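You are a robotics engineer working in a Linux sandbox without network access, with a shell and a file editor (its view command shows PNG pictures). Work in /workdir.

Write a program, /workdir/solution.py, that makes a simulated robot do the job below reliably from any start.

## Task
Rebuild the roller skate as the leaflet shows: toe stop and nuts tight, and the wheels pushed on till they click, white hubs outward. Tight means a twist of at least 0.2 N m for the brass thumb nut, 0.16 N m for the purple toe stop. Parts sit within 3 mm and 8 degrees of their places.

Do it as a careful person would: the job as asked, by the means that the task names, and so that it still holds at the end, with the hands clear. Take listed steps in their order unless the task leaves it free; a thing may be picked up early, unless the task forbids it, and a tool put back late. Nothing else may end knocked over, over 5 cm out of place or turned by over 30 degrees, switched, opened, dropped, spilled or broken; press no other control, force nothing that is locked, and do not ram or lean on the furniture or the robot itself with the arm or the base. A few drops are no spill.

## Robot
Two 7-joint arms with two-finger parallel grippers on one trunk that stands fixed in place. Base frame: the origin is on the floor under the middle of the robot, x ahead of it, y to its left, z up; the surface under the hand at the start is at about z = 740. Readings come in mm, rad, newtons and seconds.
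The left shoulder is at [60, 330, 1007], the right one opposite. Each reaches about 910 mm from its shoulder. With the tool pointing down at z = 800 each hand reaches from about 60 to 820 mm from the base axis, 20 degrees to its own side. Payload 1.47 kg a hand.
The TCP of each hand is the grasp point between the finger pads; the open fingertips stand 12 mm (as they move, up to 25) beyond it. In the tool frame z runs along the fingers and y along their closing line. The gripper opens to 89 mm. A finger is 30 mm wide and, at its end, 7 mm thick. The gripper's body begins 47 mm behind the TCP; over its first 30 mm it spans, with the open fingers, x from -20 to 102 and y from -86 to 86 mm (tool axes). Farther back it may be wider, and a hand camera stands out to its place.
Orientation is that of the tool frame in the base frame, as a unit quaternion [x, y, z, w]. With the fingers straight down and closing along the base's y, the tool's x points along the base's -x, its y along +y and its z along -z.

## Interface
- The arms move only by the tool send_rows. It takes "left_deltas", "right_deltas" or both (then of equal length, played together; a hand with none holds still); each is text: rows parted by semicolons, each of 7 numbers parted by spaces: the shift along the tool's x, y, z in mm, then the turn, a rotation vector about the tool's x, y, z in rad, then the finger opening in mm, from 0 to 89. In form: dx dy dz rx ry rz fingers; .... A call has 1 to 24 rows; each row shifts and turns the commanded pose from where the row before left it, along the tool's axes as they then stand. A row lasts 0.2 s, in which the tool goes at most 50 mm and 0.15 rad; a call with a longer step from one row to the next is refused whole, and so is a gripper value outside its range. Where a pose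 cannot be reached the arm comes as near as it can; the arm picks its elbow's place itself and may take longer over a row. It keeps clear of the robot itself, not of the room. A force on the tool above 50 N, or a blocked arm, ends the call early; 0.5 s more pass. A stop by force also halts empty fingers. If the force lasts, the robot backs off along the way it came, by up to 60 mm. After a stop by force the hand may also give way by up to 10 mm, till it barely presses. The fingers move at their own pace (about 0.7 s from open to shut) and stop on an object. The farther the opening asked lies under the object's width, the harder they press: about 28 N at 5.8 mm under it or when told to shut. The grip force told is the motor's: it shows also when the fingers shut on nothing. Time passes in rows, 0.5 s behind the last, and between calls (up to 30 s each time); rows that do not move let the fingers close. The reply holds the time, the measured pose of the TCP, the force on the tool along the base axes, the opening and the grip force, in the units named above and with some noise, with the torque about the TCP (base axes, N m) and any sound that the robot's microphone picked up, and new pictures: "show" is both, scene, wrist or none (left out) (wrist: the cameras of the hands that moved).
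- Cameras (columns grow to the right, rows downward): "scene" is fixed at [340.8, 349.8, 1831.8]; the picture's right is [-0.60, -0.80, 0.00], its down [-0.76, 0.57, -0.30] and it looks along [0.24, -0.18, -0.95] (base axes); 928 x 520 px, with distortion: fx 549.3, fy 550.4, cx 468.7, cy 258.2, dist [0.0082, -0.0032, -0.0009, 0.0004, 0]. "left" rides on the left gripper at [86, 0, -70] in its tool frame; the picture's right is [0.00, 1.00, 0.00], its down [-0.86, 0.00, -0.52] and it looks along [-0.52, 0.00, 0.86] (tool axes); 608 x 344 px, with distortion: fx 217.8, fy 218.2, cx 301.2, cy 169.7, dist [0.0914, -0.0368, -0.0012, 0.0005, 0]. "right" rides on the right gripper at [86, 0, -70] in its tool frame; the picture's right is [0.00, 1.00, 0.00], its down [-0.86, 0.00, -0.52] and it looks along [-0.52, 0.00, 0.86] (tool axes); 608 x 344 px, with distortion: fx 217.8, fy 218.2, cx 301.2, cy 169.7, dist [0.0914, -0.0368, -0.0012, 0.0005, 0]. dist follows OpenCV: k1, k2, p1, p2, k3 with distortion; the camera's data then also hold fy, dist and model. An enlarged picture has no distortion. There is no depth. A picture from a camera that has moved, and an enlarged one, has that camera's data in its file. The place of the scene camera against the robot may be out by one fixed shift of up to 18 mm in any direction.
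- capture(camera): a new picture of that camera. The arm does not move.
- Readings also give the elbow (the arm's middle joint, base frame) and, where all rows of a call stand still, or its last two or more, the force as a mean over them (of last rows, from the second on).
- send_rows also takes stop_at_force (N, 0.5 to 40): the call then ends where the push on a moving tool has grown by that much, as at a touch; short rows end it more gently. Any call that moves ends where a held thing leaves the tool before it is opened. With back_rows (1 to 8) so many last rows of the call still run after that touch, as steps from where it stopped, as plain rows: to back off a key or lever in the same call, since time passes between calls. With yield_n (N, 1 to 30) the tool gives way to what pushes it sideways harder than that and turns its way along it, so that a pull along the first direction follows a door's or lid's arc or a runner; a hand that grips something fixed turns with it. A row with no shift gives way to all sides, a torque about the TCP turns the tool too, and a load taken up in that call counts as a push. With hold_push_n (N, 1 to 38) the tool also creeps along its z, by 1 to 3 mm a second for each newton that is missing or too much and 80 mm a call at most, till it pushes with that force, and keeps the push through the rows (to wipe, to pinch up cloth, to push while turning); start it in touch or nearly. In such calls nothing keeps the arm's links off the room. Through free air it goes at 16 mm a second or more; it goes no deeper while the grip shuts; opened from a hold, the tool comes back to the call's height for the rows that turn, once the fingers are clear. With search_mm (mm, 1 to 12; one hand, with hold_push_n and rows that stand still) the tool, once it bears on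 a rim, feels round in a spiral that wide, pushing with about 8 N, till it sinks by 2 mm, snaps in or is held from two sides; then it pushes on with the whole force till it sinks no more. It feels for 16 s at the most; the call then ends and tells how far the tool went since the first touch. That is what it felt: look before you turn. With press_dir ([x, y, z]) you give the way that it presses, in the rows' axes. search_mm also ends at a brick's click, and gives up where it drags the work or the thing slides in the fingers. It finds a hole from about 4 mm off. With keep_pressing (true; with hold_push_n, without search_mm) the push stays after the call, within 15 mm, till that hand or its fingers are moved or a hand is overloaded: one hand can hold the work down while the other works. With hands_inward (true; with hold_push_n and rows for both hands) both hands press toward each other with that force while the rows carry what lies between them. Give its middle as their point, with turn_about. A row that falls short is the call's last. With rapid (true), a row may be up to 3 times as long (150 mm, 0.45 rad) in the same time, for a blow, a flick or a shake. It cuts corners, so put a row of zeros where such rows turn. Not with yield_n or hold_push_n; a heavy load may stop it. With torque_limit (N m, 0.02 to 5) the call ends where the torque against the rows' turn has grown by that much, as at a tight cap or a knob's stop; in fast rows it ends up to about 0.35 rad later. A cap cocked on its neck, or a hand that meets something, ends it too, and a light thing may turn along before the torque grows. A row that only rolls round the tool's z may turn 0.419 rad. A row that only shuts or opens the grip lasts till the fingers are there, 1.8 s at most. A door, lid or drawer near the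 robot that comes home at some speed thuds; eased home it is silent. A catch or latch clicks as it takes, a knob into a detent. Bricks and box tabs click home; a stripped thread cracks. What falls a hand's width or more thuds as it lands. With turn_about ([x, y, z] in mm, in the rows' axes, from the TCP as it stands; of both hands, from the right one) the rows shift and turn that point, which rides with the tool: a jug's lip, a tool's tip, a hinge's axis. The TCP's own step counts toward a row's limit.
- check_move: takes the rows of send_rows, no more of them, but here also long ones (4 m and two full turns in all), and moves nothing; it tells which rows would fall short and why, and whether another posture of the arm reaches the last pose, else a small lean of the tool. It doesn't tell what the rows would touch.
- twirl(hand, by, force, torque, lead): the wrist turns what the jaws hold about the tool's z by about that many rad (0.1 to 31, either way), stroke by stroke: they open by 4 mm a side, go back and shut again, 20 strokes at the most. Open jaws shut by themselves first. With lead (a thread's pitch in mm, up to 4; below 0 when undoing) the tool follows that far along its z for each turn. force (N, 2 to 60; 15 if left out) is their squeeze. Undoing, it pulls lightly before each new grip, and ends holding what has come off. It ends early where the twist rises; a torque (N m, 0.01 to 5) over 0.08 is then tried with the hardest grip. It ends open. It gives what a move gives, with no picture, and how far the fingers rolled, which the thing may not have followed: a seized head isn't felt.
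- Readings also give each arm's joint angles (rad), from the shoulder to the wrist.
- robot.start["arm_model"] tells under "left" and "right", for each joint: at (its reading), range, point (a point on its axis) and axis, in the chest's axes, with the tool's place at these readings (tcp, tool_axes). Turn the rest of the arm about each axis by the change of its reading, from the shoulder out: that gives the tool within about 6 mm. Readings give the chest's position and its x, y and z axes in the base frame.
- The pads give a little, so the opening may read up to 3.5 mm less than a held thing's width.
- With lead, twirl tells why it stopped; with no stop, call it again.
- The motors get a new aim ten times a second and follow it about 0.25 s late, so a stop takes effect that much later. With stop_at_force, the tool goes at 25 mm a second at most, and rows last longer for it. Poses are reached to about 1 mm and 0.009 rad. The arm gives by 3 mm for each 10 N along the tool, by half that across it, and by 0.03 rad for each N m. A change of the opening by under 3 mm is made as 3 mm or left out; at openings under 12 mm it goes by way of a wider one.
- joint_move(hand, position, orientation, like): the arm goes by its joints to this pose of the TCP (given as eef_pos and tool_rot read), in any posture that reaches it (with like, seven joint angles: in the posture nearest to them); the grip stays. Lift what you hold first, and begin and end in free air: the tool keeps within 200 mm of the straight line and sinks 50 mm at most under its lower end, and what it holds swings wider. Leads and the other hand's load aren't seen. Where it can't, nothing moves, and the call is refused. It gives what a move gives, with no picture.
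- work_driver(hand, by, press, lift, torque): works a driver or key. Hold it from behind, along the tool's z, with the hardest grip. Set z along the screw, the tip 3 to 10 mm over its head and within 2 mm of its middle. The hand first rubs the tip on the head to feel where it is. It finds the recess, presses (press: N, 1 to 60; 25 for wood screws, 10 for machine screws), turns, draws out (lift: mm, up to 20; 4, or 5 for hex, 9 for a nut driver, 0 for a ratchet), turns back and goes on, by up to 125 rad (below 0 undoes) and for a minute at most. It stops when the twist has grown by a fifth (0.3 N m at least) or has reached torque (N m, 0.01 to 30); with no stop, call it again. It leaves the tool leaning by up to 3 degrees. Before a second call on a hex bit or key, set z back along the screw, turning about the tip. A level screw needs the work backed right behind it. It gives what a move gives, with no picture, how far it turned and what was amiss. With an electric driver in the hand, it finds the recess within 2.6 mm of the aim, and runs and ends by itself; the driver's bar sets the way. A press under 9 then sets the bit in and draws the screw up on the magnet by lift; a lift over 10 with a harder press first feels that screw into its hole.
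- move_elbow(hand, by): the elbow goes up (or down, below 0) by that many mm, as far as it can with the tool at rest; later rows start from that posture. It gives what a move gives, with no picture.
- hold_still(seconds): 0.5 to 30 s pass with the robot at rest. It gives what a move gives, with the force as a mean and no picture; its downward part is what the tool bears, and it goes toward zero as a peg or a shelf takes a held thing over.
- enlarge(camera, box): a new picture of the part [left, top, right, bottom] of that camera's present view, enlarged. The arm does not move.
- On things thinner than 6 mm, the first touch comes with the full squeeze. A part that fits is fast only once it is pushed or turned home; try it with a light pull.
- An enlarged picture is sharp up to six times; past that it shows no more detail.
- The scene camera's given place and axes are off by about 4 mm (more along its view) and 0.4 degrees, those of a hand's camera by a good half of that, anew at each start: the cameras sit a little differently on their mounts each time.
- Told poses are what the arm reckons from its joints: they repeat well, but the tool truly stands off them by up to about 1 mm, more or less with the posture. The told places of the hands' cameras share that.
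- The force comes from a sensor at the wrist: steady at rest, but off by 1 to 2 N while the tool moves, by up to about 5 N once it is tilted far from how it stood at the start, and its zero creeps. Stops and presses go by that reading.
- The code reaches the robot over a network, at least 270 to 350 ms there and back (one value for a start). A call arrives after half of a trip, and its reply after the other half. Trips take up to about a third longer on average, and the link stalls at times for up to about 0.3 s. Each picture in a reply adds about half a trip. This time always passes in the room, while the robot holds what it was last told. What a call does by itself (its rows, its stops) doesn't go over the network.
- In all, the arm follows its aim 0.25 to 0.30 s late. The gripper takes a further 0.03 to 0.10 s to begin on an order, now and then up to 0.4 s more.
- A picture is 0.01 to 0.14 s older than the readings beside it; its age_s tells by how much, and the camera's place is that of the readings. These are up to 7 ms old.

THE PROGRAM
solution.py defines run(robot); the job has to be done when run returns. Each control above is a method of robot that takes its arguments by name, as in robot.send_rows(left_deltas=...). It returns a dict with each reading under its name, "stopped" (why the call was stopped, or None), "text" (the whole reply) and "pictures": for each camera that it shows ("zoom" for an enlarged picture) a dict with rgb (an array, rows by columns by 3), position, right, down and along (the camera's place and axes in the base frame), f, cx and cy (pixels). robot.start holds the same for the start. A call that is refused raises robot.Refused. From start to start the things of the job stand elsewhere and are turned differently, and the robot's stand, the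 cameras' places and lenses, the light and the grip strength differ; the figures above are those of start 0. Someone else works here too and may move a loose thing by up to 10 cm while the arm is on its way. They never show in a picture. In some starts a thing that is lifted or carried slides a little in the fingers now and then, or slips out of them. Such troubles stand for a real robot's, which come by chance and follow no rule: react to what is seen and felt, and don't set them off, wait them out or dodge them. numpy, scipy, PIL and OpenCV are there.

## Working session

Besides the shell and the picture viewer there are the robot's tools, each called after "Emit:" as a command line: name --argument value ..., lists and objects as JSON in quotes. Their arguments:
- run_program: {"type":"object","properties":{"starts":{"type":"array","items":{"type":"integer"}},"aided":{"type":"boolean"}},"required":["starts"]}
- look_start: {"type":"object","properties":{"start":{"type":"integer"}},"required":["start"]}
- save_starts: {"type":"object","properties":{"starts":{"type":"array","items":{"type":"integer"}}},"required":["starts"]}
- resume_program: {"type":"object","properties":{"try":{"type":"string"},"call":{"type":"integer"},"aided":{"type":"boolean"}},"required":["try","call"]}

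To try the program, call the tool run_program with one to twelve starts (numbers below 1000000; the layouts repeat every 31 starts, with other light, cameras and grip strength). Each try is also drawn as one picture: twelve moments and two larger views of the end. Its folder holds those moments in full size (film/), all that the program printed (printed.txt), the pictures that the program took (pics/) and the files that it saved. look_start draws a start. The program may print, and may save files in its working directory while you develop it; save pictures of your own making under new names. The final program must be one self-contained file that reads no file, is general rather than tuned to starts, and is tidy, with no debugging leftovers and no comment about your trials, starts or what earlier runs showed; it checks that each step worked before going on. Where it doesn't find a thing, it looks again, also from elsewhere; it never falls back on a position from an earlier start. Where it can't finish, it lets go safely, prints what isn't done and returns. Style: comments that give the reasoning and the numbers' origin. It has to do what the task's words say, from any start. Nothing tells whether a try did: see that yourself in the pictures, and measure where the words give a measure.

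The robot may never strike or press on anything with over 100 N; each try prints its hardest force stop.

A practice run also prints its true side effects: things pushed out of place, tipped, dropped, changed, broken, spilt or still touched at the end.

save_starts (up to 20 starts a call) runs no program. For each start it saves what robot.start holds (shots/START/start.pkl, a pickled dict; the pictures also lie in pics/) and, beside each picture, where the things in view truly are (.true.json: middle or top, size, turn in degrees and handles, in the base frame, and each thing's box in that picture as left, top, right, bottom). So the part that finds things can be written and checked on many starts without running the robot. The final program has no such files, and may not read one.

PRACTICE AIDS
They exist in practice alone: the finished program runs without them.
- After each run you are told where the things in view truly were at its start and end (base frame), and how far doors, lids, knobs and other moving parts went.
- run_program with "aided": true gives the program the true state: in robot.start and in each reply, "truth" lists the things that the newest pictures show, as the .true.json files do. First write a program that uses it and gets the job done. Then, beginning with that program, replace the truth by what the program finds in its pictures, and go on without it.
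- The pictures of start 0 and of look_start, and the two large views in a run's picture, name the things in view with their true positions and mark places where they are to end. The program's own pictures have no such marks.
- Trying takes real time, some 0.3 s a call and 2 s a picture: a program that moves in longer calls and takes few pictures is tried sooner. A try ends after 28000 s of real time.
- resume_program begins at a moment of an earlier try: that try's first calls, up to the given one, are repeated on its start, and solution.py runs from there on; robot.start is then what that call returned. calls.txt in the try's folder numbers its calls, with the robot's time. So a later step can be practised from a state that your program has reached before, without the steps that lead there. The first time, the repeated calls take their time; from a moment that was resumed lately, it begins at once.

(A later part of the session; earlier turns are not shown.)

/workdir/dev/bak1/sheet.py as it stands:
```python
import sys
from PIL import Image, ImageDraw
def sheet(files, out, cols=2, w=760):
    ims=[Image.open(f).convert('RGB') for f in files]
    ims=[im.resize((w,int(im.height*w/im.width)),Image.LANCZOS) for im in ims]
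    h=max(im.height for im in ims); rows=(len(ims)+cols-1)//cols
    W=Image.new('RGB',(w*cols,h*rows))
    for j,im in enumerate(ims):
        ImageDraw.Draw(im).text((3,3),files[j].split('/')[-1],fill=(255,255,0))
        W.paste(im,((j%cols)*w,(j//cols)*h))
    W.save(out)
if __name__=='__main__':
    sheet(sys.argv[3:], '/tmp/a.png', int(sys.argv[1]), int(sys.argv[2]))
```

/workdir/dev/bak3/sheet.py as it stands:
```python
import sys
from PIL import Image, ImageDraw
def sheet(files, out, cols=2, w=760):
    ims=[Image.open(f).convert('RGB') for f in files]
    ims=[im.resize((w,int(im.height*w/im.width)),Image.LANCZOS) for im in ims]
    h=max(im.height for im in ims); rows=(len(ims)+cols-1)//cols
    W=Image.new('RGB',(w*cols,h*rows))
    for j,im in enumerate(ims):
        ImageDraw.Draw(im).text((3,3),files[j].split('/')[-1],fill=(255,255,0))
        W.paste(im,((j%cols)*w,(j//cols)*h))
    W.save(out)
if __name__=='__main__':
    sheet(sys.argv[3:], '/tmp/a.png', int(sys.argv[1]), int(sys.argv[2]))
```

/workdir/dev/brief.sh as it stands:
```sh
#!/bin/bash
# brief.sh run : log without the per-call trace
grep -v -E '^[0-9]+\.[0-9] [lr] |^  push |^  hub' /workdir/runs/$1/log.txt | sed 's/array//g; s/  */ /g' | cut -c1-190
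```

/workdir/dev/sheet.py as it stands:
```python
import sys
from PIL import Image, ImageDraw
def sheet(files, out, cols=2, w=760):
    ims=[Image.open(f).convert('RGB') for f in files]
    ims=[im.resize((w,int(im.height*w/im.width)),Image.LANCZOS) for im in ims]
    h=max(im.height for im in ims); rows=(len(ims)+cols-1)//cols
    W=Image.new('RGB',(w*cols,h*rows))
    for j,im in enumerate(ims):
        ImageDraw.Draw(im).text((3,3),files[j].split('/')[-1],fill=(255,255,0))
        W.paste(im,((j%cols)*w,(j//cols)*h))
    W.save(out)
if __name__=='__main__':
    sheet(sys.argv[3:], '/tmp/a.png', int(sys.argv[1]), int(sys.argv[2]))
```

```bash
cd /workdir/runs; grep -n -B7 "slipped out" 032_start11/log.txt | cut -c1-230; for s in 12 13; do echo "--- $s"; grep -B4 "slipped out" 032_start$s/log.txt | cut -c1-230; done
```

```text
201-383.3 r swing<park<use p[ 471.7 -411.  1109.2] F[-0.4  0.4  0.1] M[-0.04 -0.04 -0.01] g36.0 q-0.2 -0.6 -0.0 2.4 -0.0 0.9 0.0
202-386.8 l swing<take<attempt p[ 604.5  455.2 1043.8] F[-0.2  0.3  0.1] M[-0.03 -0.02  0.01] g36.0 q-0.3 0.1 -0.0 1.8 0.4 1.0 -2.2
203-389.1 l move<take<attempt p[603.6 455.3 847.9] F[-0.1 -0.1  0.4] M[0.03 0.02 0.01] g33.2 q-0.3 0.3 0.1 2.1 0.6 0.5 -2.4
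204-  pick truck 0.71 (array([589.55, 415.75, 777.69]), array([ 2.72, -2.07, -0.02]), array([ 0.  ,  0.  , -0.17]))
205-393.1 l move<take<attempt p[613.1 449.1 798.3] F[-0.2  0.3  0.1] M[-0.03 -0.01  0.  ] g33.2 q-0.3 0.4 0.1 2.1 0.6 0.4 -2.5
206-394.6 l fingers<take<attempt p[613.1 449.3 798.3] F[-0.3  0.1  0.1] M[ 0.02 -0.01  0.01] g13.6 q-0.3 0.4 0.1 2.1 0.6 0.4 -2.5
207-396.7 l move<carry<slide_on p[612.5 449.3 935.3] F[-0.4 -0.3 -0.2] M[ 0.04 -0.04  0.03] g0.0 q-0.3 0.2 0.0 2.0 0.4 0.7 -2.3 stopped in row 6 (left hand): the held thing left the tool; the commanded pose is now the measured one
208:rear truck: the truck slipped out of the fingers; trying again
--
216-== rear truck: left cost 3.14 from [ 575.85 -290.46  777.99] z [ 0.47 -0.34 -0.81] -> [ 0.47 -0.34 -0.81] arc 0
217-417.6 l swing<take<attempt p[ 585.2 -246.  1045. ] F[-0.4  0.3  0.3] M[-0.02 -0.02  0.  ] g88.7 q0.9 0.7 -0.1 1.1 -0.1 0.8 -0.7
218-419.9 l move<take<attempt p[ 585.9 -244.4  849.9] F[-0.4  0.1  0.5] M[ 0.02 -0.01  0.02] g34.1 q0.9 0.9 -0.1 1.4 -0.2 0.3 -0.6
219-  pick truck 0.8 (array([ 575.95, -291.92,  777.68]), array([ 0.09, -1.46, -0.31]), array([ 0.  , -0.  , -0.01]))
220-424.2 l move<take<attempt p[ 595.8 -252.9  797.4] F[-0.1  0.2  0.2] M[-0.01  0.02  0.  ] g34.1 q0.9 1.0 -0.1 1.2 -0.2 0.3 -0.6
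221-425.7 l fingers<take<attempt p[ 595.8 -252.9  797.4] F[-0.1  0.   0.3] M[0.   0.   0.02] g13.6 q0.9 1.0 -0.1 1.2 -0.2 0.3 -0.6
222-430.7 l move<carry<slide_on p[ 773.7  134.9 1019.5] F[-0.1  0.6  0.1] M[-0.06  0.01 -0.03] g0.0 q0.1 0.5 0.1 1.4 0.3 0.7 -1.6 heard: thud stopped in row 20 (left hand): the held thing left the tool; the commanded pose is now t
223:rear truck: the truck slipped out of the fingers; trying again
--
349-836.0 l move<take<turn_over p[691.4 405.1 844.9] F[-0.1  0.3  0.2] M[-0.06  0.    0.  ] g48.7 q-0.1 0.6 -0.0 1.7 0.1 0.7 2.7
350-  pick truck 0.68 (array([701.75, 400.78, 769.97]), array([ 2.81, -2.58,  0.95]), array([-0.  , -0.  ,  0.29]))
351-840.4 l move<take<turn_over p[698.7 401.1 788.6] F[-0.1  0.1 -0.1] M[-0.02  0.    0.02] g48.7 q-0.1 0.7 -0.0 1.7 0.1 0.6 2.7
352-841.9 l fingers<take<turn_over p[698.7 401.1 788.7] F[-0.3  0.2  0.1] M[-0.01 -0.04  0.02] g28.5 q-0.1 0.7 -0.0 1.7 0.1 0.6 2.7
353-843.3 l move<hand_over<turn_over p[698.4 400.9 806.3] F[-0.3  0.4 -1.4] M[-0.08 -0.06  0.  ] g28.5 q-0.1 0.6 -0.0 1.7 0.1 0.7 2.7
354-845.8 l move<rise<hand_over p[ 672.   398.1 1044.9] F[-0.2  0.2 -0.4] M[-0.06 -0.03 -0.02] g28.5 q-0.1 0.3 -0.0 1.4 0.1 1.2 2.8
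355-848.9 l swing<park<hand_over p[ 511.7  500.1 1119.2] F[-0.4  0.4  3.3] M[-0.1  -0.01  0.  ] g0.0 q-0.3 -0.1 0.0 1.8 -0.2 1.3 1.0 heard: thud, thud stopped (left hand): the held thing left the tool; the commanded pose is now th
356:rear truck: the truck slipped out of the fingers; trying again
--- 12
  pick steel washer 0.76 (array([796.36, -54.25, 762.  ]), array([ 0.74, -0.71,  0.69]), array([-0.,  0.,  0.]))
591.0 r move<take<attempt p[794.9 -54.5 785.7] F[ 0.4 -0.6  0.4] M[0.06 0.08 0.02] g46.4 q0.4 1.0 -0.0 1.2 -0.0 0.4 0.1
592.6 r fingers<take<attempt p[794.9 -54.4 786. ] F[ 0.3 -0.6  0.5] M[0.07 0.07 0.02] g25.7 q0.4 1.0 -0.0 1.2 -0.0 0.4 0.1
594.7 r move<carry<slide_on p[794.8 -54.8 931.5] F[ 0.1 -0.4  0. ] M[0.05 0.01 0.  ] g0.0 q0.4 0.8 -0.0 1.1 -0.0 0.7 0.1 stopped in row 6 (right hand): the held thing left the tool; the commanded pose is now the measured one
upper front steel washer: the steel washer slipped out of the fingers; trying again
--
  pick brass thumb nut 0.57 (array([ 783.84, -277.05,  756.73]), array([ 1.67, -0.92,  0.42]), array([ 0.,  0., -0.]))
929.4 r move<take<attempt p[ 780.1 -273.5  782. ] F[ 0.2 -0.7  0.6] M[0.11 0.04 0.02] g46.0 q0.5 0.9 -0.4 1.4 -0.6 0.5 1.5
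930.9 r fingers<take<attempt p[ 780.1 -273.4  782.2] F[ 0.1 -0.9  0.7] M[0.13 0.03 0.03] g26.9 q0.5 0.9 -0.4 1.4 -0.6 0.5 1.5
933.4 r move<carry<slide_on p[ 779.9 -272.9  994. ] F[ 0.  -0.7  0.7] M[0.13 0.03 0.02] g0.0 q0.4 0.6 -0.3 1.3 -0.5 0.8 1.2 heard: thud stopped in row 8 (right hand): the held thing left the tool; the commanded pose is now the mea
front brass thumb nut: the brass thumb nut slipped out of the fingers; trying again
--- 13
  pick orange cushion 0.76 (array([701.5 , 317.42, 756.99]), array([ 0.75, -1.36,  0.26]), array([-0., -0.,  0.]))
310.0 l move<take<attempt p[700.9 318.4 782.7] F[-0.6  0.8  0.5] M[-0.07 -0.08  0.02] g44.8 q-0.3 0.7 0.2 1.7 0.6 0.5 -1.6
311.5 l fingers<take<attempt p[700.9 318.5 782.8] F[-0.8  0.8  0.7] M[-0.07 -0.08  0.03] g23.2 q-0.3 0.7 0.2 1.7 0.6 0.5 -1.6
314.9 l move<carry<slide_on p[ 723.7  206.8 1011.6] F[-0.4  0.6  0.3] M[-0.08 -0.04  0.01] g0.0 q0.0 0.4 0.1 1.5 0.2 0.8 -0.7 heard: thud stopped in row 12 (left hand): the held thing left the tool; the commanded pose is now the m
rear orange cushion: the orange cushion slipped out of the fingers; trying again
--
  pick wheel 0.55 (array([643.77, -18.38, 779.76]), array([-0.2 , -0.07, -1.03]), array([0.  , 0.  , 0.08]))
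1315.9 r move<take<attempt p[643.  -20.4 784.4] F[-0.9  0.7  0.4] M[-0.14 -0.11 -0.06] g74.0 q0.2 0.7 0.2 1.7 0.5 0.5 -1.7
1317.8 r fingers<take<attempt p[643.  -20.5 784.6] F[-0.8  0.7  0.5] M[-0.13 -0.09 -0.05] g52.7 q0.2 0.7 0.2 1.7 0.5 0.5 -1.7
1319.9 r move<carry<slide_on p[642.7 -20.9 933.2] F[-0.9  0.3 -0.3] M[-0.08 -0.11 -0.05] g0.0 q0.2 0.5 0.2 1.6 0.4 0.8 -1.5 stopped in row 6 (right hand): the held thing left the tool; the commanded pose is now the measured one
rear right wheel: the wheel slipped out of the fingers; trying again
--
  pick wheel 0.54 (array([649.74, -85.79, 780.31]), array([-0.21,  0.26, -0.48]), array([0.  , 0.  , 0.12]))
1346.1 r move<take<attempt p[648.6 -86.3 784.6] F[-0.6  0.8  0.3] M[-0.14 -0.07 -0.03] g73.6 q0.3 0.7 0.1 1.7 0.2 0.5 -1.5
1348.2 r fingers<take<attempt p[648.7 -86.3 785.1] F[-0.5  0.9  0.2] M[-0.17 -0.05 -0.04] g52.7 q0.3 0.7 0.1 1.7 0.2 0.5 -1.5
1350.8 r move<carry<slide_on p[ 651.   -84.6 1008.5] F[-0.6  0.7  0.1] M[-0.15 -0.1  -0.02] g0.0 q0.2 0.4 0.1 1.5 0.2 1.0 -1.4 heard: thud stopped in row 9 (right hand): the held thing left the tool; the commanded pose is now the 
rear right wheel: the wheel slipped out of the fingers; trying again
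--
  pick wheel 0.6 (array([520.29, 107.71, 758.61]), array([0.16, 1.47, 2.56]), array([ 0., -0., -0.]))
2016.1 l move<take<attempt p[514.9 101.7 774.1] F[-1.1  1.7  0.2] M[-0.25 -0.15 -0.12] g73.6 q0.7 0.4 -0.1 2.1 -0.7 0.6 2.0
2018.1 l fingers<take<attempt p[514.6 101.3 774.2] F[-1.1  1.8  0.3] M[-0.24 -0.16 -0.13] g53.6 q0.7 0.4 -0.1 2.1 -0.7 0.6 2.0
2020.0 l move<carry<slide_on p[514.5 101.9 885.9] F[-1.   2.1 -0.1] M[-0.28 -0.14 -0.12] g0.0 q0.6 0.2 -0.0 2.1 -0.5 0.9 1.8 stopped in row 5 (left hand): the held thing left the tool; the commanded pose is now the measured one
front left wheel: the wheel slipped out of the fingers; trying again
```

```bash
cd /workdir/dev; ./brief.sh 032_start13 | awk '/== rear right wheel/{f=1} f' | cut -c1-180; grep -B3 -A3 -i "force.*stopped\|stopped.*force" ../runs/032_start15/log.txt | grep -v "torque grew" | cut -c1-250 | head -20
```

```text
== rear right wheel: right cost 4.12 from [643.97 -18.31 780.8 ] z [ 0.12 0.43 -0.89] -> [ 0.78 0.41 -0.46] arc 0
 pick wheel 0.55 (([643.77, -18.38, 779.76]), ([-0.2 , -0.07, -1.03]), ([0. , 0. , 0.08]))
rear right wheel: the wheel slipped out of the fingers; trying again
 wide wheel [642.7 -20.9 755. ] [[646.0, -9.0, 765.0], [644.0, -53.0, 765.0], [613.0, -29.0, 765.0], [676.0, -33.0, 765.0]]
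 stray 0.88 [642.29 -30.03 776.37] [ 0.01 0. -1. ]
 two looks 0.56 [641.97 -30.38 771.6 ] [-0. 0. -1.] air 6.6 leaning 0.57 [641.99 -30.12 771.34] [ 0. -0.02 -1. ]
== rear right wheel: right cost 3.78 from [649.95 -86.05 780.8 ] z [ 0.15 0.24 -0.96] -> [ 0.62 0.22 -0.75] arc 0
 pick wheel 0.54 (([649.74, -85.79, 780.31]), ([-0.21, 0.26, -0.48]), ([0. , 0. , 0.12]))
rear right wheel: the wheel slipped out of the fingers; trying again
 wide wheel [651. -84.6 755. ] [[639.0, -122.0, 765.0], [658.0, -157.0, 765.0], [619.0, -156.0, 765.0]]
 stray 0.77 [ 641.26 -139.75 770.47] [-0. 0. -1.]
 two looks 0.52 [ 641.02 -141.05 765.03] [ 0. 0. -1.] air -0.1 leaning 0.54 [ 641.02 -141.14 765.07] [-0.01 0.03 -1. ]
== rear right wheel: left cost 4.06 from [591.16 270.01 780.73] z [ 0.17 -0.01 -0.98] -> [ 0.64 -0.01 -0.77] arc 0
 pick wheel 0.57 (([591.13, 267.53, 781.16]), ([-0.03, -2.48, 0.43]), ([-0. , 0. , 0.06]))
 held 0.64 [-0.19 -0.13 -0.16] [0.01 0.02 0. ] slid 0.7 [-1.06 -0.14 0.73] [-0.02 -0.5 0. ]
 host 0.62 [ 0.47 1.15 -1.76] pin 0.31 [-0.13 -0.01 0.21]
 pressed 0.56 [0.63 0.2 0.56]
 seated 0.6 [ 0.12 -0.3 -0.85] [ 0.45 -1.09 0. ]
CHECKPOINT 655
== front right wheel: left cost 5.65 from [641.97 -30.38 771.6 ] z [ 0.75 0.43 -0.5 ] -> [ 0.28 -0.5 -0.82] arc 0
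 pick wheel 0.7 (([642.68, -29.55, 774.13]), ([0.71, 0.82, 2.53]), ([ 0., -0., 0.]))
 held 0.65 [ 0.87 -0.45 0.42] [-0.01 -0.02 0. ] slid 0.69 [ 1.02 -0.45 -0.71] [-0.03 0.07 -0. ]
 host 0.58 [-0.92 -0.62 -1.45] pin 0.26 [-0.21 0.01 -0.26]
 pressed -1.26 [ 1.63 -0.47 -0.72]
 seated 0.71 [ 1.44 0.26 -3.78] [0.02 0.54 0. ]
CHECKPOINT 686
== turn over wheel: right cost 12.08 w 54.0 z [ 0. -0. -1.] hand
 pick wheel 0.68 (([ 640.54, -140.28, 766.13]), ([-0.48, 0.76, 1.02]), ([-0., -0., 0.]))
 held 0.69 [-0.57 -0.03 0.26] [0. 0.3 0. ] slid 0.69 [-0.54 -0.03 0.26] [0. 0.45 0. ]
 handed 54.0 [-3.6 3.1 2.6] [-1. 0.2 -0.5] [-0.59 0.69 -0.25]
 lay down left 3.92 [519.33 110.54 756.86] [0. 0. 1.]
 wide wheel [519.33 110.54 755. ] [[518.0, 131.0, 755.0], [540.0, 100.0, 755.0], [502.0, 95.0, 755.0]]
 stray 0.78 [521. 109.53 763.43] [-0.02 0.01 1. ]
 two looks 0.47 [520.63 110.41 755.49] [-0. -0. 1.] air 0.4 leaning 0.51 [520.48 109.26 755.61] [-0.12 -0. 0.99]
 stray 0.77 [520.72 109.96 763.54] [-0. -0.01 1. ]
 two looks 0.45 [520.22 110.55 756.24] [-0. -0. 1.] air 1.1 leaning 0.51 [521.43 109.73 756.43] [-0.13 0.01 0.99]
== front left wheel: left cost 5.57 from [521.43 109.73 756.43] z [ 0.71 -0.16 -0.68] -> [ 0.3 -0.77 -0.57] arc 0
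 pick wheel 0.56 (([522.17, 110.26, 759.18]), ([0.74, 0.53, 2.75]), ([0., 0., 0.]))
 held 0.44 [-0.15 0.01 0.01] [ 0.07 -0.13 -0. ] slid 0.55 [-1.2 0.56 1.14] [ 3.21 3.31 -0.19]
 host 0.0 [0. 0. 0.] pin 0.0 [0. 0. 0.]
 pressed 31.09 [ 1.25 1. 31.09]
 felt 5.61 [1.77 1.26 5.53]
 held 0.5 [-0.64 0.05 -0.21] [ 0.08 -0.01 -0. ] slid 0.52 [0.19 0.18 0.31] [ 0.71 -4. 0.27]
 host 0.0 [0. 0. 0.] pin 0.0 [0. 0. 0.]
 pressed 30.82 [ 0.23 0.66 30.82]
 felt 5.7 [0.64 1.65 5.61]
 held 0.52 [0.08 0.03 0.04] [ 0.09 -0.01 -0. ] slid 0.54 [0.87 0.13 0.54] [ 0.61 -3.84 0.26]
 host 0.0 [0. 0. 0.] pin 0.0 [0. 0. 0.]
 pressed 30.91 [ 0.61 0.52 30.91]
 felt 5.69 [0.77 1.77 5.69]
front left wheel: the wheel does not go onto its pin; trying again
 lay down left 4.54 [519.33 110.54 756.86] [0. 0. 1.]
 wide wheel [519.33 110.54 755. ] [[513.0, 129.0, 755.0], [540.0, 101.0, 755.0], [503.0, 91.0, 755.0]]
 stray 0.77 [520.19 108.23 763.67] [-0.02 0.01 1. ]
 two looks 0.48 [519.41 108.68 756.74] [-0. -0. 1.] air 1.6 leaning 0.52 [520.67 107.89 756.91] [-0.13 0. 0.99]
 stray 0.77 [520.28 108.39 763.6 ] [-0. -0.01 1. ]
 two looks 0.45 [519.85 108.8 756.08] [ 0. -0. 1.] air 1.0 leaning 0.5 [520.87 107.96 756.27] [-0.12 -0. 0.99]
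 stray 0.77 [519.88 108.09 764.16] [-0.03 -0.01 1. ]
 two looks 0.45 [519.59 108.71 756.29] [-0. -0. 1.] air 1.2 leaning 0.51 [520.71 107.83 756.55] [-0.13 0. 0.99]
== front left wheel: left cost 5.54 from [520.71 107.83 756.55] z [ 0.73 -0.42 -0.54] -> [ 0.36 -0.65 -0.67] arc 0
 pick wheel 0.64 (([520.94, 108.24, 759.94]), ([0.23, 0.41, 3.4 ]), ([0., 0., 0.]))
 held 0.47 [-0.94 0.02 0.16] [-0.01 -0.04 -0. ] slid 0.56 [-2.38 0.21 1.37] [ 0.76 6.9 -0.12]
 host 0.0 [0. 0. 0.] pin 0.0 [0. 0. 0.]
 pressed 31.78 [ 1.15 -0.68 31.78]
 felt 19.68 [ 3.81 1.78 19.61]
 held 0.5 [-0.06 -0.06 0.27] [-0.03 0.01 -0. ] slid 0.56 [-1.32 0.51 1.18] [ 2.28 6.37 -0.34]
 host 0.0 [0. 0. 0.] pin 0.0 [0. 0. 0.]
 pressed 31.96 [ 0.35 -0.12 31.96]
 felt 19.04 [ 3.21 2.17 18.94]
 held 0.53 [-0.19 -0. 0.2 ] [-0.02 -0.01 -0. ] slid 0.58 [-1.78 0.05 1.27] [0.01 7.34 0.01]
 host 0.0 [0. 0. 0.] pin 0.0 [0. 0. 0.]
 pressed 31.72 [ 0.49 -0.35 31.72]
 felt 15.5 [ 2.68 2.59 15.02]
front left wheel: the wheel does not go onto its pin; trying again
 lay down left 4.06 [519.33 110.54 756.86] [0. 0. 1.]
 wide wheel [519.33 110.54 755. ] [[534.0, 93.0, 755.0], [520.0, 131.0, 755.0], [496.0, 100.0, 755.0]]
 stray 0.78 [519.71 108.92 763.47] [-0.02 -0. 1. ]
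 two looks 0.46 [519.03 109.69 756.06] [-0. -0. 1.] air 1.0 leaning 0.51 [518.94 108.58 755.93] [-0.12 0. 0.99]
== front left wheel: left cost 5.82 from [518.94 108.58 755.93] z [ 0.36 0.41 -0.84] -> [ 0.3 -0.77 -0.57] arc 0
 pick wheel 0.3 (([517.09, 106.76, 757.02]), ([-1.85, -1.82, 1.09]), ([ 0., -0., 0.]))
front left wheel: the wheel is not where it was; trying again
 wide wheel [518.94 108.58 755. ] [[514.0, 131.0, 755.0], [537.0, 96.0, 755.0], [498.0, 95.0, 755.0]]
 stray 0.77 [519.93 109.24 763.43] [-0.02 0. 1. ]
 two looks 0.46 [519.38 109.86 756.12] [-0. -0. 1.] air 1.1 leaning 0.5 [520.35 108.95 756.42] [-0.12 0.01 0.99]
 stray 0.77 [519.06 109.31 763.89] [-0.02 -0.01 1. ]
 two looks 0.48 [518.79 109.68 757.01] [-0. -0. 1.] air 1.9 leaning 0.52 [519.89 109.03 757.27] [-0.11 -0. 0.99]
 stray 0.77 [519.9 109.16 763.52] [-0.02 0. 1. ]
 two looks 0.47 [519.08 109.76 756.53] [-0. -0. 1.] air 1.4 leaning 0.51 [520.27 108.88 756.74] [-0.12 -0.05 0.99]
 wide wheel [548.86 19.33 755. ] [[525.0, 90.0, 755.0], [534.0, 129.0, 755.0], [496.0, 117.0, 755.0]]
 stray 0.6 [520.25 106.88 765.05] [-0.01 0.02 1. ]
 two looks 0.39 [519.35 108.65 755.91] [-0. -0. 1.] air 0.8 leaning 0.47 [518.97 109.27 756.56] [-0.09 -0.01 1. ]
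 stray 0.59 [520.56 107.07 764.22] [-0.02 0. 1. ]
 two looks 0.36 [519.68 109.02 755.49] [ 0. -0. 1.] air 0.4 leaning 0.45 [519.23 109.31 755.47] [-0.09 0.01 1. ]
 stray 0.58 [520.64 107.25 763.85] [-0.02 0. 1. ]
 two looks 0.36 [520.04 109.28 754.85] [ 0. -0. 1.] air -0.2 leaning 0.45 [520.01 109.12 755.41] [0.08 0.03 1. ]
 wide wheel [549.59 202.33 755. ] [[522.0, 129.0, 755.0], [497.0, 98.0, 755.0], [540.0, 95.0, 755.0]]
 stray 0.66 [519.99 112.02 764.7 ] [-0.01 -0.03 1. ]
 two looks 0.44 [519.06 110.36 756.63] [ 0. -0. 1.] air 1.5 leaning 0.5 [518.89 109.78 756.4 ] [-0.09 -0.01 1. ]
== front left wheel: left cost 5.62 from [518.89 109.78 756.4 ] z [ 0.77 -0.27 -0.58] -> [ 0.28 -0.5 -0.82] arc 0
 pick wheel 0.44 (([519.45, 109.69, 755.83]), ([ 0.56, -0.09, -0.57]), ([0., 0., 0.]))
 held 0.44 [-0.91 -0.52 -0.38] [-0.02 -0.05 -0. ] slid 0.63 [-0.9 -0.37 0.73] [ 0.38 -5.81 -0.02]
 host 0.36 [-0.46 0.41 -0.46] pin 0.2 [-0.22 0. 0.31]
 pressed 29.78 [ 0.11 0.49 29.69]
 felt 4.42 [0.41 1.33 4.42]
 held 0.63 [-0.01 0.01 0.02] [-0.01 0. -0. ] slid 0.63 [-0.25 -0.04 0.21] [-0.28 1.02 0.03]
 host 0.45 [-0.55 -0.37 -0.82] pin 0.34 [ 0.14 -0. 0.04]
 pressed 30.25 [-0.11 0.81 27.73]
 felt 4.88 [0.17 1.92 5. ]
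 held 0.63 [-0.01 -0. 0.04] [-0.01 -0.01 -0. ] slid 0.64 [-0.35 -0.07 0.35] [-0.37 1.36 0.04]
 host 0.31 [-0.87 -0.03 0.35] pin 0.19 [-0.27 0.01 -0.43]
 pressed 31.94 [-1.12 -0.15 31.94]
 felt 4.32 [0.93 1.16 4.32]
front left wheel: the wheel does not go onto its pin; trying again
 lay down left 5.37 [519.33 110.54 762.67] [-0.26 0. 0.97]
 wide wheel [519.33 110.54 755. ] [[516.0, 128.0, 755.0], [540.0, 96.0, 755.0], [501.0, 92.0, 755.0]]
 stray 0.77 [520.67 106.82 763.81] [-0. -0.01 1. ]
 two looks 0.46 [520.12 107.32 756.32] [-0. -0. 1.] air 1.2 leaning 0.51 [520.12 106.24 756.05] [-0.12 -0. 0.99]
== front left wheel: left cost 6.00 from [520.12 106.24 756.05] z [ 0.27 0.29 -0.92] -> [ 0.22 -0.87 -0.44] arc 0
 pick wheel 0.6 (([520.29, 107.71, 758.61]), ([0.16, 1.47, 2.56]), ([ 0., -0., -0.]))
front left wheel: the wheel slipped out of the fingers; trying again
 wide wheel [514.5 101.9 755. ] [[515.0, 113.0, 755.0], [552.0, 101.0, 755.0], [523.0, 75.0, 755.0]]
 stray 0.75 [529.79 98.53 763.62] [-0.01 -0.01 1. ]
 two looks 0.43 [529.77 98.94 757.13] [-0. 0. 1.] air 2.1 leaning 0.48 [528.93 99.26 758.47] [-0.07 0.04 1. ]
 stray 0.75 [529.34 98.48 763.75] [-0.02 -0.01 1. ]
 two looks 0.47 [529.29 99.07 757.36] [-0. 0. 1.] air 2.2 leaning 0.5 [530.51 97.83 757.51] [-0.13 -0.03 0.99]
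 stray 0.74 [529.83 98.3 763.34] [-0.01 0.01 1. ]
 two looks 0.45 [529.45 98.84 757.1 ] [-0.01 0. 1. ] air 2.0 leaning 0.49 [528.97 99.08 758.22] [ 0.08 -0.01 1. ]
 wide wheel [548.86 19.33 755. ] [[536.0, 79.0, 755.0], [544.0, 118.0, 755.0], [506.0, 106.0, 755.0]]
 stray 0.59 [531.07 96.35 764.52] [-0.01 0.02 1. ]
 two looks 0.36 [530.51 98.63 754.79] [0. 0. 1.] air -0.2 leaning 0.46 [530.65 98.28 754.97] [ 0.06 -0.06 1. ]
 stray 0.6 [530.87 96.52 764.03] [-0.01 0.02 1. ]
 two looks 0.38 [530.07 98.54 755.36] [-0. -0. 1.] air 0.2 leaning 0.47 [529.84 98.43 755.66] [-0.09 0.01 1. ]
 stray 0.58 [530.85 96.55 763.64] [-0.01 0.02 1. ]
 two looks 0.36 [530.24 98.35 755.32] [ 0. -0. 1.] air 0.2 leaning 0.45 [530.44 98.18 755.56] [ 0.05 -0.06 1. ]
 wide wheel [549.59 202.33 755. ] [[533.0, 119.0, 755.0], [508.0, 88.0, 755.0], [551.0, 85.0, 755.0]]
 stray 0.65 [530.48 101.37 764.44] [-0.01 -0.03 1. ]
 two looks 0.43 [529.76 99.47 756.5 ] [ 0. -0. 1.] air 1.4 leaning 0.51 [529.62 98.83 756.19] [-0.09 -0. 1. ]
== front left wheel: left cost 6.10 from [529.62 98.83 756.19] z [ 0.31 0.36 -0.88] -> [ 0.22 -0.87 -0.44] arc 0
 pick wheel 0.39 (([528.06, 97.33, 755.74]), ([-1.56, -1.5 , -0.45]), ([-0., 0., 0.]))
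 held 0.34 [ 0.42 0.48 -0.64] [0.11 0.14 0. ] slid 0.46 [-2.95 0.37 -2.4 ] [ 4.05 3.18 -0.03]
 host 0.52 [-1.72 1.41 1.2 ] pin 0.46 [-0.2 -0. 0.08]
 pressed 26.97 [ 0.27 -0.84 26.96]
 felt -0.28 [-2.4 -1.22 -0.28]
 seated 0.46 [ 0.04 -0.42 0.17] [ 0.48 0.26 -0. ]
CHECKPOINT 955
ALL DONE []
1552.2 r move<tighten<screw p[672.3 103.1 981.8] F[-0.2  1.8 -0.2] M[-0.42 -0.04 -0.02] g26.8 q0.2 0.7 0.5 1.4 0.2 0.6 -0.8
1553.4 r twist<tighten<screw p[672.4 103.1 981.9] F[-1.8  0.8 -0.3] M[-0.42 -0.06 -0.06] g26.8 q0.2 0.7 0.5 1.4 0.2 0.6 -0.8
   step 4 0.014 [-2.1 -2.7  0.7] 26.8
1554.9 r move<tighten<screw p[671.8 103.3 987.4] F[0.1 2.  0.9] M[-0.37  0.01 -0.13] g0.0 q0.2 0.7 0.5 1.4 0.2 0.6 -0.8 stops so far: 1, the hardest at 50 N stopped in row 1 (right hand): the force on the tool passed its limit at 50 N (the readings a
1556.0 r twist<tighten<screw p[671.7 103.4 987.4] F[ 0.1  2.6 -0.1] M[-0.4  -0.04 -0.17] g0.0 q0.2 0.7 0.5 1.4 0.2 0.6 -0.8 stops so far: 1, the hardest at 50 N
   step 5 -0.092 [-0.2 -0.9  0.9] 0.0
1557.1 r move<tighten<screw p[671.2 103.  987.4] F[-0.3  2.9  0. ] M[-0.36 -0.06 -0.2 ] g0.0 q0.2 0.6 0.5 1.4 0.2 0.5 -0.7 stops so far: 1, the hardest at 50 N
```

```bash
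cd /workdir/runs; awk '/== front brass/{f=1} f' 032_start15/log.txt | grep -v -E '^[0-9]+\.[0-9] [lr] ' | cut -c1-150 | sed -n '1,8p;22,70p'; awk '$1+0>1535 && $1+0<1556' 032_start15/log.txt | cut -c1-330
```

```text
== front brass thumb nut: right cost 6.15 from [ 651.67 -365.81  755.86] z [ 0.64 -0.04 -0.77] -> [ 0.11  0.63 -0.77] arc 90
  pick brass thumb nut 0.72 (array([ 652.73, -365.4 ,  754.81]), array([ 1.07,  0.41, -1.05]), array([-0.,  0., -0.]))
  held 0.66 [ 2.03 -0.15  0.29] [-0.05  0.02 -0.  ] slid 0.67 [ 1.97 -0.18  0.04] [-0.63  0.4  -0.05]
  host 0.76 [-2.24  0.26  0.3 ] pin 0.58 [-0.01 -0.04 -0.  ]
  felt 9.28 [ 1.4  -1.19  9.28]
  stroke 8.7 True 66 [ 0.69 -2.26  8.95] F [1.8 2.2 0.7] 25.5
   step 1 0.011 [ 1.8 -1.7 -0.2] 26.0
   step 2 -0.038 [ 0.2 -0.5  0.3] 26.0
   step 6 -0.119 [-0.5 -0.1  0.3] 26.4
   step 7 -0.124 [-0.5 -0.3  0.2] 26.4
   step 8 -0.129 [-0.3 -0.2  0.9] 26.4
  tightened 0.02 drift -0.142 8
  stroke 7.92 True 84 [ 0.42 -0.84  7.65] F [0.  0.1 2.8] 26.8
   step 1 -0.019 [ 2.  -1.6  0.3] 26.8
   step 2 -0.037 [ 0.3 -0.5  0.3] 26.8
   step 3 -0.065 [0.3 0.  0.3] 26.8
   step 4 -0.065 [ 0.1 -0.4  0.4] 26.8
   step 5 -0.051 [ 0.3 -0.6  0.6] 26.8
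   step 6 -0.068 [-0.2 -0.8  0.7] 26.8
   step 7 -0.06 [-2.1  0.7  0.7] 26.8
   step 8 -0.102 [-0.3  2.6 -0.6] 26.8
  tightened 0.04 drift -0.115 8
  stroke 7.47 True 85 [ 0.38 -0.11  7.02] F [0.4 0.7 2.1] 26.8
   step 1 0.008 [ 1.9 -1.8  0.3] 26.0
   step 2 0.01 [ 0.7 -1.   0.4] 26.0
   step 3 -0.018 [ 0.1 -0.2  0.3] 26.0
   step 4 -0.054 [ 0.  -0.5  0.3] 26.0
   step 5 -0.091 [-0.1 -0.3  0.6] 26.0
   step 6 -0.069 [-0.7 -1.3 -2.8] 26.0
   step 7 -0.115 [-0.8 -1.7 -3.4] 26.0
   step 8 -0.096 [ 2.   0.6 -0.8] 26.0
  tightened 0.041 drift -0.125 8
  stroke 7.02 True 90 [ 0.26 -0.28  6.83] F [0.1 0.  2.3] 26.8
   step 1 -0.032 [ 1.9 -1.5  0. ] 25.5
   step 2 -0.042 [ 0.6 -0.5  0.2] 25.5
   step 3 -0.063 [ 0.  -0.3  0.4] 25.5
   step 4 -0.09 [ 0.1 -0.4  0.7] 25.5
   step 5 -0.102 [-0.2 -0.1  0.7] 25.5
   step 6 -0.139 [-0.7 -0.8 -0.3] 25.5
   step 7 -0.13 [ 2.2  1.3 -1.8] 25.5
   step 8 -0.165 [-1.  -1.4 -2.7] 25.5
  tightened 0.005 drift -0.154 8
  stroke 6.55 False 90 [ 0.22 -0.04  8.03] F [-0.4 -0.9  4.8] 26.4
  stroke 6.18 False 90 [ 0.5  -0.15  7.34] F [2.9 1.3 3.3] 26.0
  stroke 5.8 False 90 [ 0.39 -0.49  6.87] F [2.4 1.4 3.4] 26.8
  stroke 5.43 False 90 [ 0.54 -0.77  6.67] F [3.2 1.6 3.6] 25.5
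  stroke 5.06 False 90 [-0.07  0.33  7.04] F [-0.9 -0.9  5.1] 26.4
  stroke 4.68 False 90 [ 0.47 -0.33  5.88] F [3.  1.3 3.1] 26.0
  stroke 4.31 False 90 [0.11 0.08 6.15] F [-1.  -0.4  5.4] 26.4
  stroke 3.93 False 90 [0.55 0.16 5.15] F [-0.4 -0.1  4.7] 26.0
  stroke 3.56 False 90 [ 0.45 -0.57  3.45] F [2.6 1.8 3.6] 26.8
  stroke 3.18 False 90 [ 0.45 -0.03  3.85] F [3.1 1.5 4.1] 26.0
  stroke 2.81 False 90 [ 0.49 -0.32  3.26] F [3.2 2.6 3.5] 26.8
  stroke 2.43 False 90 [ 0.51 -0.29  3.19] F [2.3 1.4 3. ] 25.5
  stroke 2.06 False 90 [0.38 0.07 1.96] F [2.4 2.2 3.5] 26.8
  stroke 1.68 False 90 [ 0.35 -0.1   1.77] F [2.5 1.6 3. ] 26.0
  stroke 1.31 False 90 [ 0.34 -0.1   1.89] F [3.  2.8 4.7] 26.8
1536.2 r move<turn<screw p[671.3 105.7 987.5] F[0.5 3.2 0.7] M[-0.36 -0.05 -0.2 ] g0.0 q0.2 0.6 0.5 1.5 0.2 0.5 -0.7 stopped in row 5 (right hand): the held thing left the tool; the commanded pose is now the measured one
1537.7 r fingers<screw<attempt p[671.1 105.7 987.4] F[-0.1  3.1 -0.4] M[-0.35 -0.05 -0.18] g36.7 q0.2 0.6 0.5 1.5 0.2 0.5 -0.7
1539.4 r move<turn<screw p[672.8 104.1 981.6] F[ 0.2  3.7 -0.8] M[-0.36  0.   -0.06] g36.7 q0.1 0.8 0.6 1.2 0.2 0.8 -1.0
1540.6 r twist<tighten<screw p[672.7 104.2 981.6] F[ 0.3  3.5 -1. ] M[-0.33 -0.01 -0.06] g36.7 q0.1 0.8 0.6 1.2 0.2 0.8 -1.0
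1541.7 r twist<tighten<screw p[672.7 104.2 981.5] F[ 0.3  3.7 -1.1] M[-0.35  0.   -0.06] g36.7 q0.1 0.8 0.6 1.2 0.2 0.8 -1.0
1542.8 r twist<tighten<screw p[672.7 104.2 981.5] F[ 0.3  3.5 -1. ] M[-0.34  0.   -0.06] g36.7 q0.1 0.8 0.6 1.2 0.2 0.8 -1.0
1544.3 r fingers<tighten<screw p[673.9 103.6 981.7] F[ 3.1  4.2 -1. ] M[-0.32 -0.04 -0.08] g26.8 q0.1 0.8 0.6 1.2 0.2 0.8 -1.0
1545.4 r move<tighten<screw p[673.7 103.7 981.7] F[ 2.5  2.5 -0.6] M[-0.29  0.    0.03] g26.8 q0.1 0.8 0.6 1.3 0.2 0.7 -1.0
1546.5 r twist<tighten<screw p[673.7 103.7 981.7] F[ 2.6  2.3 -0.6] M[-0.34  0.    0.  ] g26.8 q0.1 0.8 0.6 1.3 0.2 0.7 -1.0
1547.6 r move<tighten<screw p[673.4 103.8 981.7] F[-1.   0.5 -0.4] M[-0.42 -0.01  0.03] g26.8 q0.1 0.7 0.6 1.3 0.2 0.7 -0.9
1548.8 r twist<tighten<screw p[673.4 103.8 981.7] F[-0.7  0.8 -0.5] M[-0.4   0.01 -0.01] g26.8 q0.1 0.7 0.6 1.3 0.2 0.7 -0.9
1550.0 r move<tighten<screw p[673.1 103.5 981.8] F[ 1.8  3.1 -0.4] M[-0.34  0.06  0.09] g26.8 q0.1 0.7 0.6 1.3 0.2 0.6 -0.9
1551.1 r twist<tighten<screw p[673.1 103.5 981.8] F[ 1.   3.3 -0.6] M[-0.34 -0.01  0.03] g26.8 q0.1 0.7 0.5 1.3 0.2 0.6 -0.9
1552.2 r move<tighten<screw p[672.3 103.1 981.8] F[-0.2  1.8 -0.2] M[-0.42 -0.04 -0.02] g26.8 q0.2 0.7 0.5 1.4 0.2 0.6 -0.8
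1553.4 r twist<tighten<screw p[672.4 103.1 981.9] F[-1.8  0.8 -0.3] M[-0.42 -0.06 -0.06] g26.8 q0.2 0.7 0.5 1.4 0.2 0.6 -0.8
1554.9 r move<tighten<screw p[671.8 103.3 987.4] F[0.1 2.  0.9] M[-0.37  0.01 -0.13] g0.0 q0.2 0.7 0.5 1.4 0.2 0.6 -0.8 stops so far: 1, the hardest at 50 N stopped in row 1 (right hand): the force on the tool passed its limit at 50 N (the readings are from after the stop); the commanded pose is now the measured one
```

```bash
cd /workdir/runs/032_start13; ls f*wheel* | sed -n '1,60p' | tr '\n' ' '
```

```text
f055_pick_wheel.jpg f056_sight_rear_left_wheel.jpg f057_seated_rear_left_wheel.jpg f058_pick_wheel.jpg f059_wide_wheel.jpg f060_stray_wheel.jpg f061_stray2_wheel.jpg f062_stray2_wheel.jpg f063_pick_wheel.jpg f064_wide_wheel.jpg f065_stray_wheel.jpg f066_stray2_wheel.jpg f067_stray2_wheel.jpg f068_pick_wheel.jpg f069_sight_rear_right_wheel.jpg f070_seated_rear_right_wheel.jpg f071_pick_wheel.jpg f072_sight_front_right_wheel.jpg f073_seated_front_right_wheel.jpg f074_pick_wheel.jpg f075_wide_wheel.jpg f076_stray_wheel.jpg f077_stray2_wheel.jpg f078_stray2_wheel.jpg f079_stray_wheel.jpg f080_stray2_wheel.jpg f081_stray2_wheel.jpg f082_pick_wheel.jpg f083_sight_front_left_wheel.jpg f084_sight_front_left_wheel.jpg f085_sight_front_left_wheel.jpg f086_wide_wheel.jpg f087_stray_wheel.jpg f088_stray2_wheel.jpg f089_stray2_wheel.jpg f090_stray_wheel.jpg f091_stray2_wheel.jpg f092_stray2_wheel.jpg f093_stray_wheel.jpg f094_stray2_wheel.jpg f095_stray2_wheel.jpg f096_pick_wheel.jpg f097_sight_front_left_wheel.jpg f098_sight_front_left_wheel.jpg f099_sight_front_left_wheel.jpg f100_wide_wheel.jpg f101_stray_wheel.jpg f102_stray2_wheel.jpg f103_stray2_wheel.jpg f104_pick_wheel.jpg f105_wide_wheel.jpg f106_stray_wheel.jpg f107_stray2_wheel.jpg f108_stray2_wheel.jpg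 f109_stray_wheel.jpg f110_stray2_wheel.jpg f111_stray2_wheel.jpg f112_stray_wheel.jpg f113_stray2_wheel.jpg f114_stray2_wheel.jpg 
```

```bash
cd /workdir/runs; awk '$1+0>1490 && $1+0<1537' 032_start15/log.txt | cut -c1-260; awk '/== front brass/{f=1} f' 032_start15/log.txt | grep -v -E '^[0-9]+\.[0-9] [lr] ' | cut -c1-150 | sed -n '70,135p' | grep -v "   step"
```

```text
1495.0 r move<turn<screw p[668.5 111.  982.3] F[3.  2.8 4.7] M[-0.07  0.17 -0.02] g26.8 q1.1 0.8 -0.6 1.2 -0.2 0.8 1.1
1496.7 r fingers<screw<attempt p[668.5 111.  982.1] F[-0.2  0.5  2.3] M[-0.05  0.19 -0.07] g37.6 q1.1 0.8 -0.6 1.2 -0.2 0.8 1.1
1499.2 r move<turn<screw p[672.8 104.6 982.6] F[ 0.5  3.9 -1. ] M[-0.38  0.04 -0.05] g37.6 q0.1 0.8 0.6 1.2 0.2 0.8 -1.0
1500.5 r fingers<screw<attempt p[673.5 104.4 982.8] F[ 2.5  3.5 -0.7] M[-0.31 -0.01 -0.09] g26.0 q0.1 0.8 0.6 1.2 0.2 0.8 -1.0
1506.2 r move<turn<screw p[669.3 110.9 982.3] F[2.8 1.3 3.4] M[-0.05  0.06 -0.01] g25.5 q1.1 0.8 -0.6 1.2 -0.2 0.8 1.1
1507.6 r fingers<screw<attempt p[668.3 110.2 981.1] F[-0.4  0.3  2.4] M[-0.02  0.19 -0.05] g37.6 q1.1 0.8 -0.6 1.2 -0.2 0.8 1.1
1510.0 r move<turn<screw p[672.7 104.8 982.4] F[ 0.2  3.5 -1. ] M[-0.32 -0.01 -0.07] g37.6 q0.1 0.8 0.6 1.2 0.2 0.8 -1.0
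1511.3 r fingers<screw<attempt p[673.8 104.5 982.4] F[ 3.5  4.8 -1. ] M[-0.32 -0.03 -0.09] g26.8 q0.1 0.8 0.6 1.2 0.2 0.8 -1.0
1517.1 r move<turn<screw p[669.1 110.9 982.2] F[2.5 1.1 2.9] M[ 0.12  0.06 -0.01] g26.8 q1.1 0.8 -0.6 1.2 -0.2 0.8 1.1
1518.4 r fingers<screw<attempt p[668.3 110.2 981.5] F[-0.6  0.4  2.5] M[-0.03  0.17 -0.06] g37.6 q1.1 0.8 -0.6 1.2 -0.2 0.8 1.1
1520.9 r move<turn<screw p[672.2 104.6 982.6] F[ 0.1  3.8 -0.8] M[-0.39 -0.01 -0.09] g37.6 q0.1 0.8 0.6 1.2 0.2 0.8 -1.0
1522.4 r fingers<screw<attempt p[673.5 104.1 982.5] F[ 3.   3.9 -0.6] M[-0.4  -0.03 -0.09] g25.5 q0.1 0.8 0.6 1.2 0.2 0.8 -1.0
1528.7 r move<turn<screw p[668.5 111.  982. ] F[2.7 1.7 4.2] M[-0.03  0.13 -0.06] g25.5 q1.1 0.8 -0.6 1.2 -0.2 0.8 1.1
1530.1 r fingers<screw<attempt p[668.  110.5 981.2] F[-0.4  0.1  2.4] M[-0.01  0.18 -0.04] g37.6 q1.1 0.8 -0.6 1.2 -0.2 0.8 1.1
1532.6 r move<turn<screw p[672.4 104.8 982.7] F[ 0.3  3.7 -1.1] M[-0.34  0.01 -0.07] g37.6 q0.1 0.8 0.6 1.2 0.2 0.8 -1.0
1533.9 r fingers<screw<attempt p[673.8 104.3 983. ] F[ 2.8  3.9 -0.8] M[-0.31 -0.03 -0.1 ] g26.8 q0.1 0.8 0.6 1.2 0.2 0.8 -1.0
1536.2 r move<turn<screw p[671.3 105.7 987.5] F[0.5 3.2 0.7] M[-0.36 -0.05 -0.2 ] g0.0 q0.2 0.6 0.5 1.5 0.2 0.5 -0.7 stopped in row 5 (right hand): the held thing left the tool; the commanded pose is now the measured one
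  stroke 1.31 False 90 [ 0.34 -0.1   1.89] F [3.  2.8 4.7] 26.8
  stroke 0.93 False 90 [ 0.46 -0.79  1.87] F [2.8 1.3 3.4] 25.5
  stroke 0.56 False 90 [ 0.4  -0.77  1.8 ] F [2.5 1.1 2.9] 26.8
  stroke 0.18 False 90 [ 0.49 -0.14  1.6 ] F [2.7 1.7 4.2] 25.5
  stroke -0.19 True 18 [ 0.69 -0.38  7.12] F [0.5 3.2 0.7] 0.0
  tightened 0.182 drift -0.141 8
  tightened 0.293 drift -0.126 8
  seated 0.57 [ 0.3  -1.02 -0.11] [-0.69 -0.74 -0.  ]
CHECKPOINT 822
== rear left wheel: left cost 3.42 from [585.31 288.32 780.67] z [ 0.12 -0.25 -0.96] -> [ 0.48 -0.23 -0.84] arc 0
  pick wheel 0.55 (array([584.88, 287.89, 782.01]), array([-0.43, -0.43,  1.34]), array([ 0.  , -0.  ,  0.04]))
  held 0.69 [-0.12 -0.03 -0.25] [-0.03  0.   -0.  ] slid 0.71 [-0.79  0.04  0.18] [-0.41 -0.19 -0.02]
  host 0.55 [ 1.56 -0.7  -0.41] pin 0.31 [ 0.7  -0.    0.53]
  pressed 9.47 [0.44 0.25 9.47]
  felt 1.19 [ 1.15 -0.21  1.19]
  push 0.0 1.6 [-1.12  0.01 -0.29]
  push 0.0 4.2 [-0.15 -0.01 -0.86]
  push 0.1 8.0 [-1.7   0.02  0.27]
  push 0.2 11.7 [-2.25  0.03  0.6 ]
  push 0.59 14.8 [-1.19  0.02  0.13]
  push 0.79 17.4 [ 0.68 -0.01 -0.15]
  push 0.99 21.1 [-2.17  0.03  0.09]
  push 2.0 24.6 [-2.71  0.04  1.12]
  seated 0.47 [ 1.03 -0.82 -0.37] [-0.39  0.5  -0.  ]
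CHECKPOINT 847
== rear right wheel: right cost 3.57 from [ 618.11 -179.09  780.36] z [ 0.17  0.39 -0.91] -> [ 0.78  0.42 -0.46] arc 0
  pick wheel 0.59 (array([ 619.3 , -178.35,  780.31]), array([ 1.18,  0.74, -0.05]), array([-0.  ,  0.  ,  0.07]))
  held 0.69 [-0.12 -0.17 -1.15] [ 0.01 -0.02 -0.  ] slid 0.69 [-1.45 -0.17 -0.81] [ 0.1  -0.33 -0.  ]
  host 0.66 [-0.52 -0.88 -1.87] pin 0.25 [-0.16 -0.   -0.19]
  pressed 0.14 [-0.11 -1.02  0.55]
  push 0.0 -1.3 [ 1.59 -0.    0.91]
  push 0.4 3.1 [-1.68  0.03  1.47]
  push 0.6 6.4 [-1.55  0.02  0.95]
  push 0.9 11.4 [-3.61  0.04  1.4 ]
  push 1.2 14.2 [-2.59  0.03  1.38]
  push 2.3 17.8 [-4.16  0.04  0.75]
  seated 0.41 [ 0.15 -0.16 -0.75] [ 0.04 -0.56  0.  ]
CHECKPOINT 871
== front right wheel: right cost 3.03 from [ 645.14 -116.69  780.36] z [ 0.24  0.14 -0.96] -> [ 0.49  0.23 -0.84] arc 0
  pick wheel 0.59 (array([ 646.09, -116.19,  779.78]), array([ 0.95,  0.5 , -0.58]), array([ 0.  , -0.  ,  0.15]))
  held 0.65 [-0.5   0.28 -1.34] [ 0.03 -0.    0.  ] slid 0.68 [-1.49  0.34 -0.75] [ 0.13 -0.4   0.01]
  host 0.69 [-0.55  0.46 -0.3 ] pin 0.34 [-0.09 -0.   -0.  ]
  pressed -0.46 [ 0.39 -0.89  0.1 ]
  push 0.0 -0.4 [-0.1   0.01 -0.6 ]
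  push 0.41 3.9 [-1.36  0.01  0.14]
  push 0.61 10.2 [-4.4   0.04  0.21]
  push 0.7 11.7 [-2.39  0.02  0.33]
  push 0.8 14.9 [-2.66  0.01  0.97]
  push 1.8 19.3 [-4.62  0.02  1.91]
  seated 0.51 [ 0.78 -0.45 -0.06] [0.54 0.46 0.  ]
```

```bash
cd /workdir/runs/032_start13; python3 ../../dev/sheet.py 3 520 f060_stray_wheel.jpg f061_stray2_wheel.jpg f062_stray2_wheel.jpg f076_stray_wheel.jpg f077_stray2_wheel.jpg f078_stray2_wheel.jpg f082_pick_wheel.jpg f083_sight_front_left_wheel.jpg f072_sight_front_right_wheel.jpg
```

```text
(no output)
```

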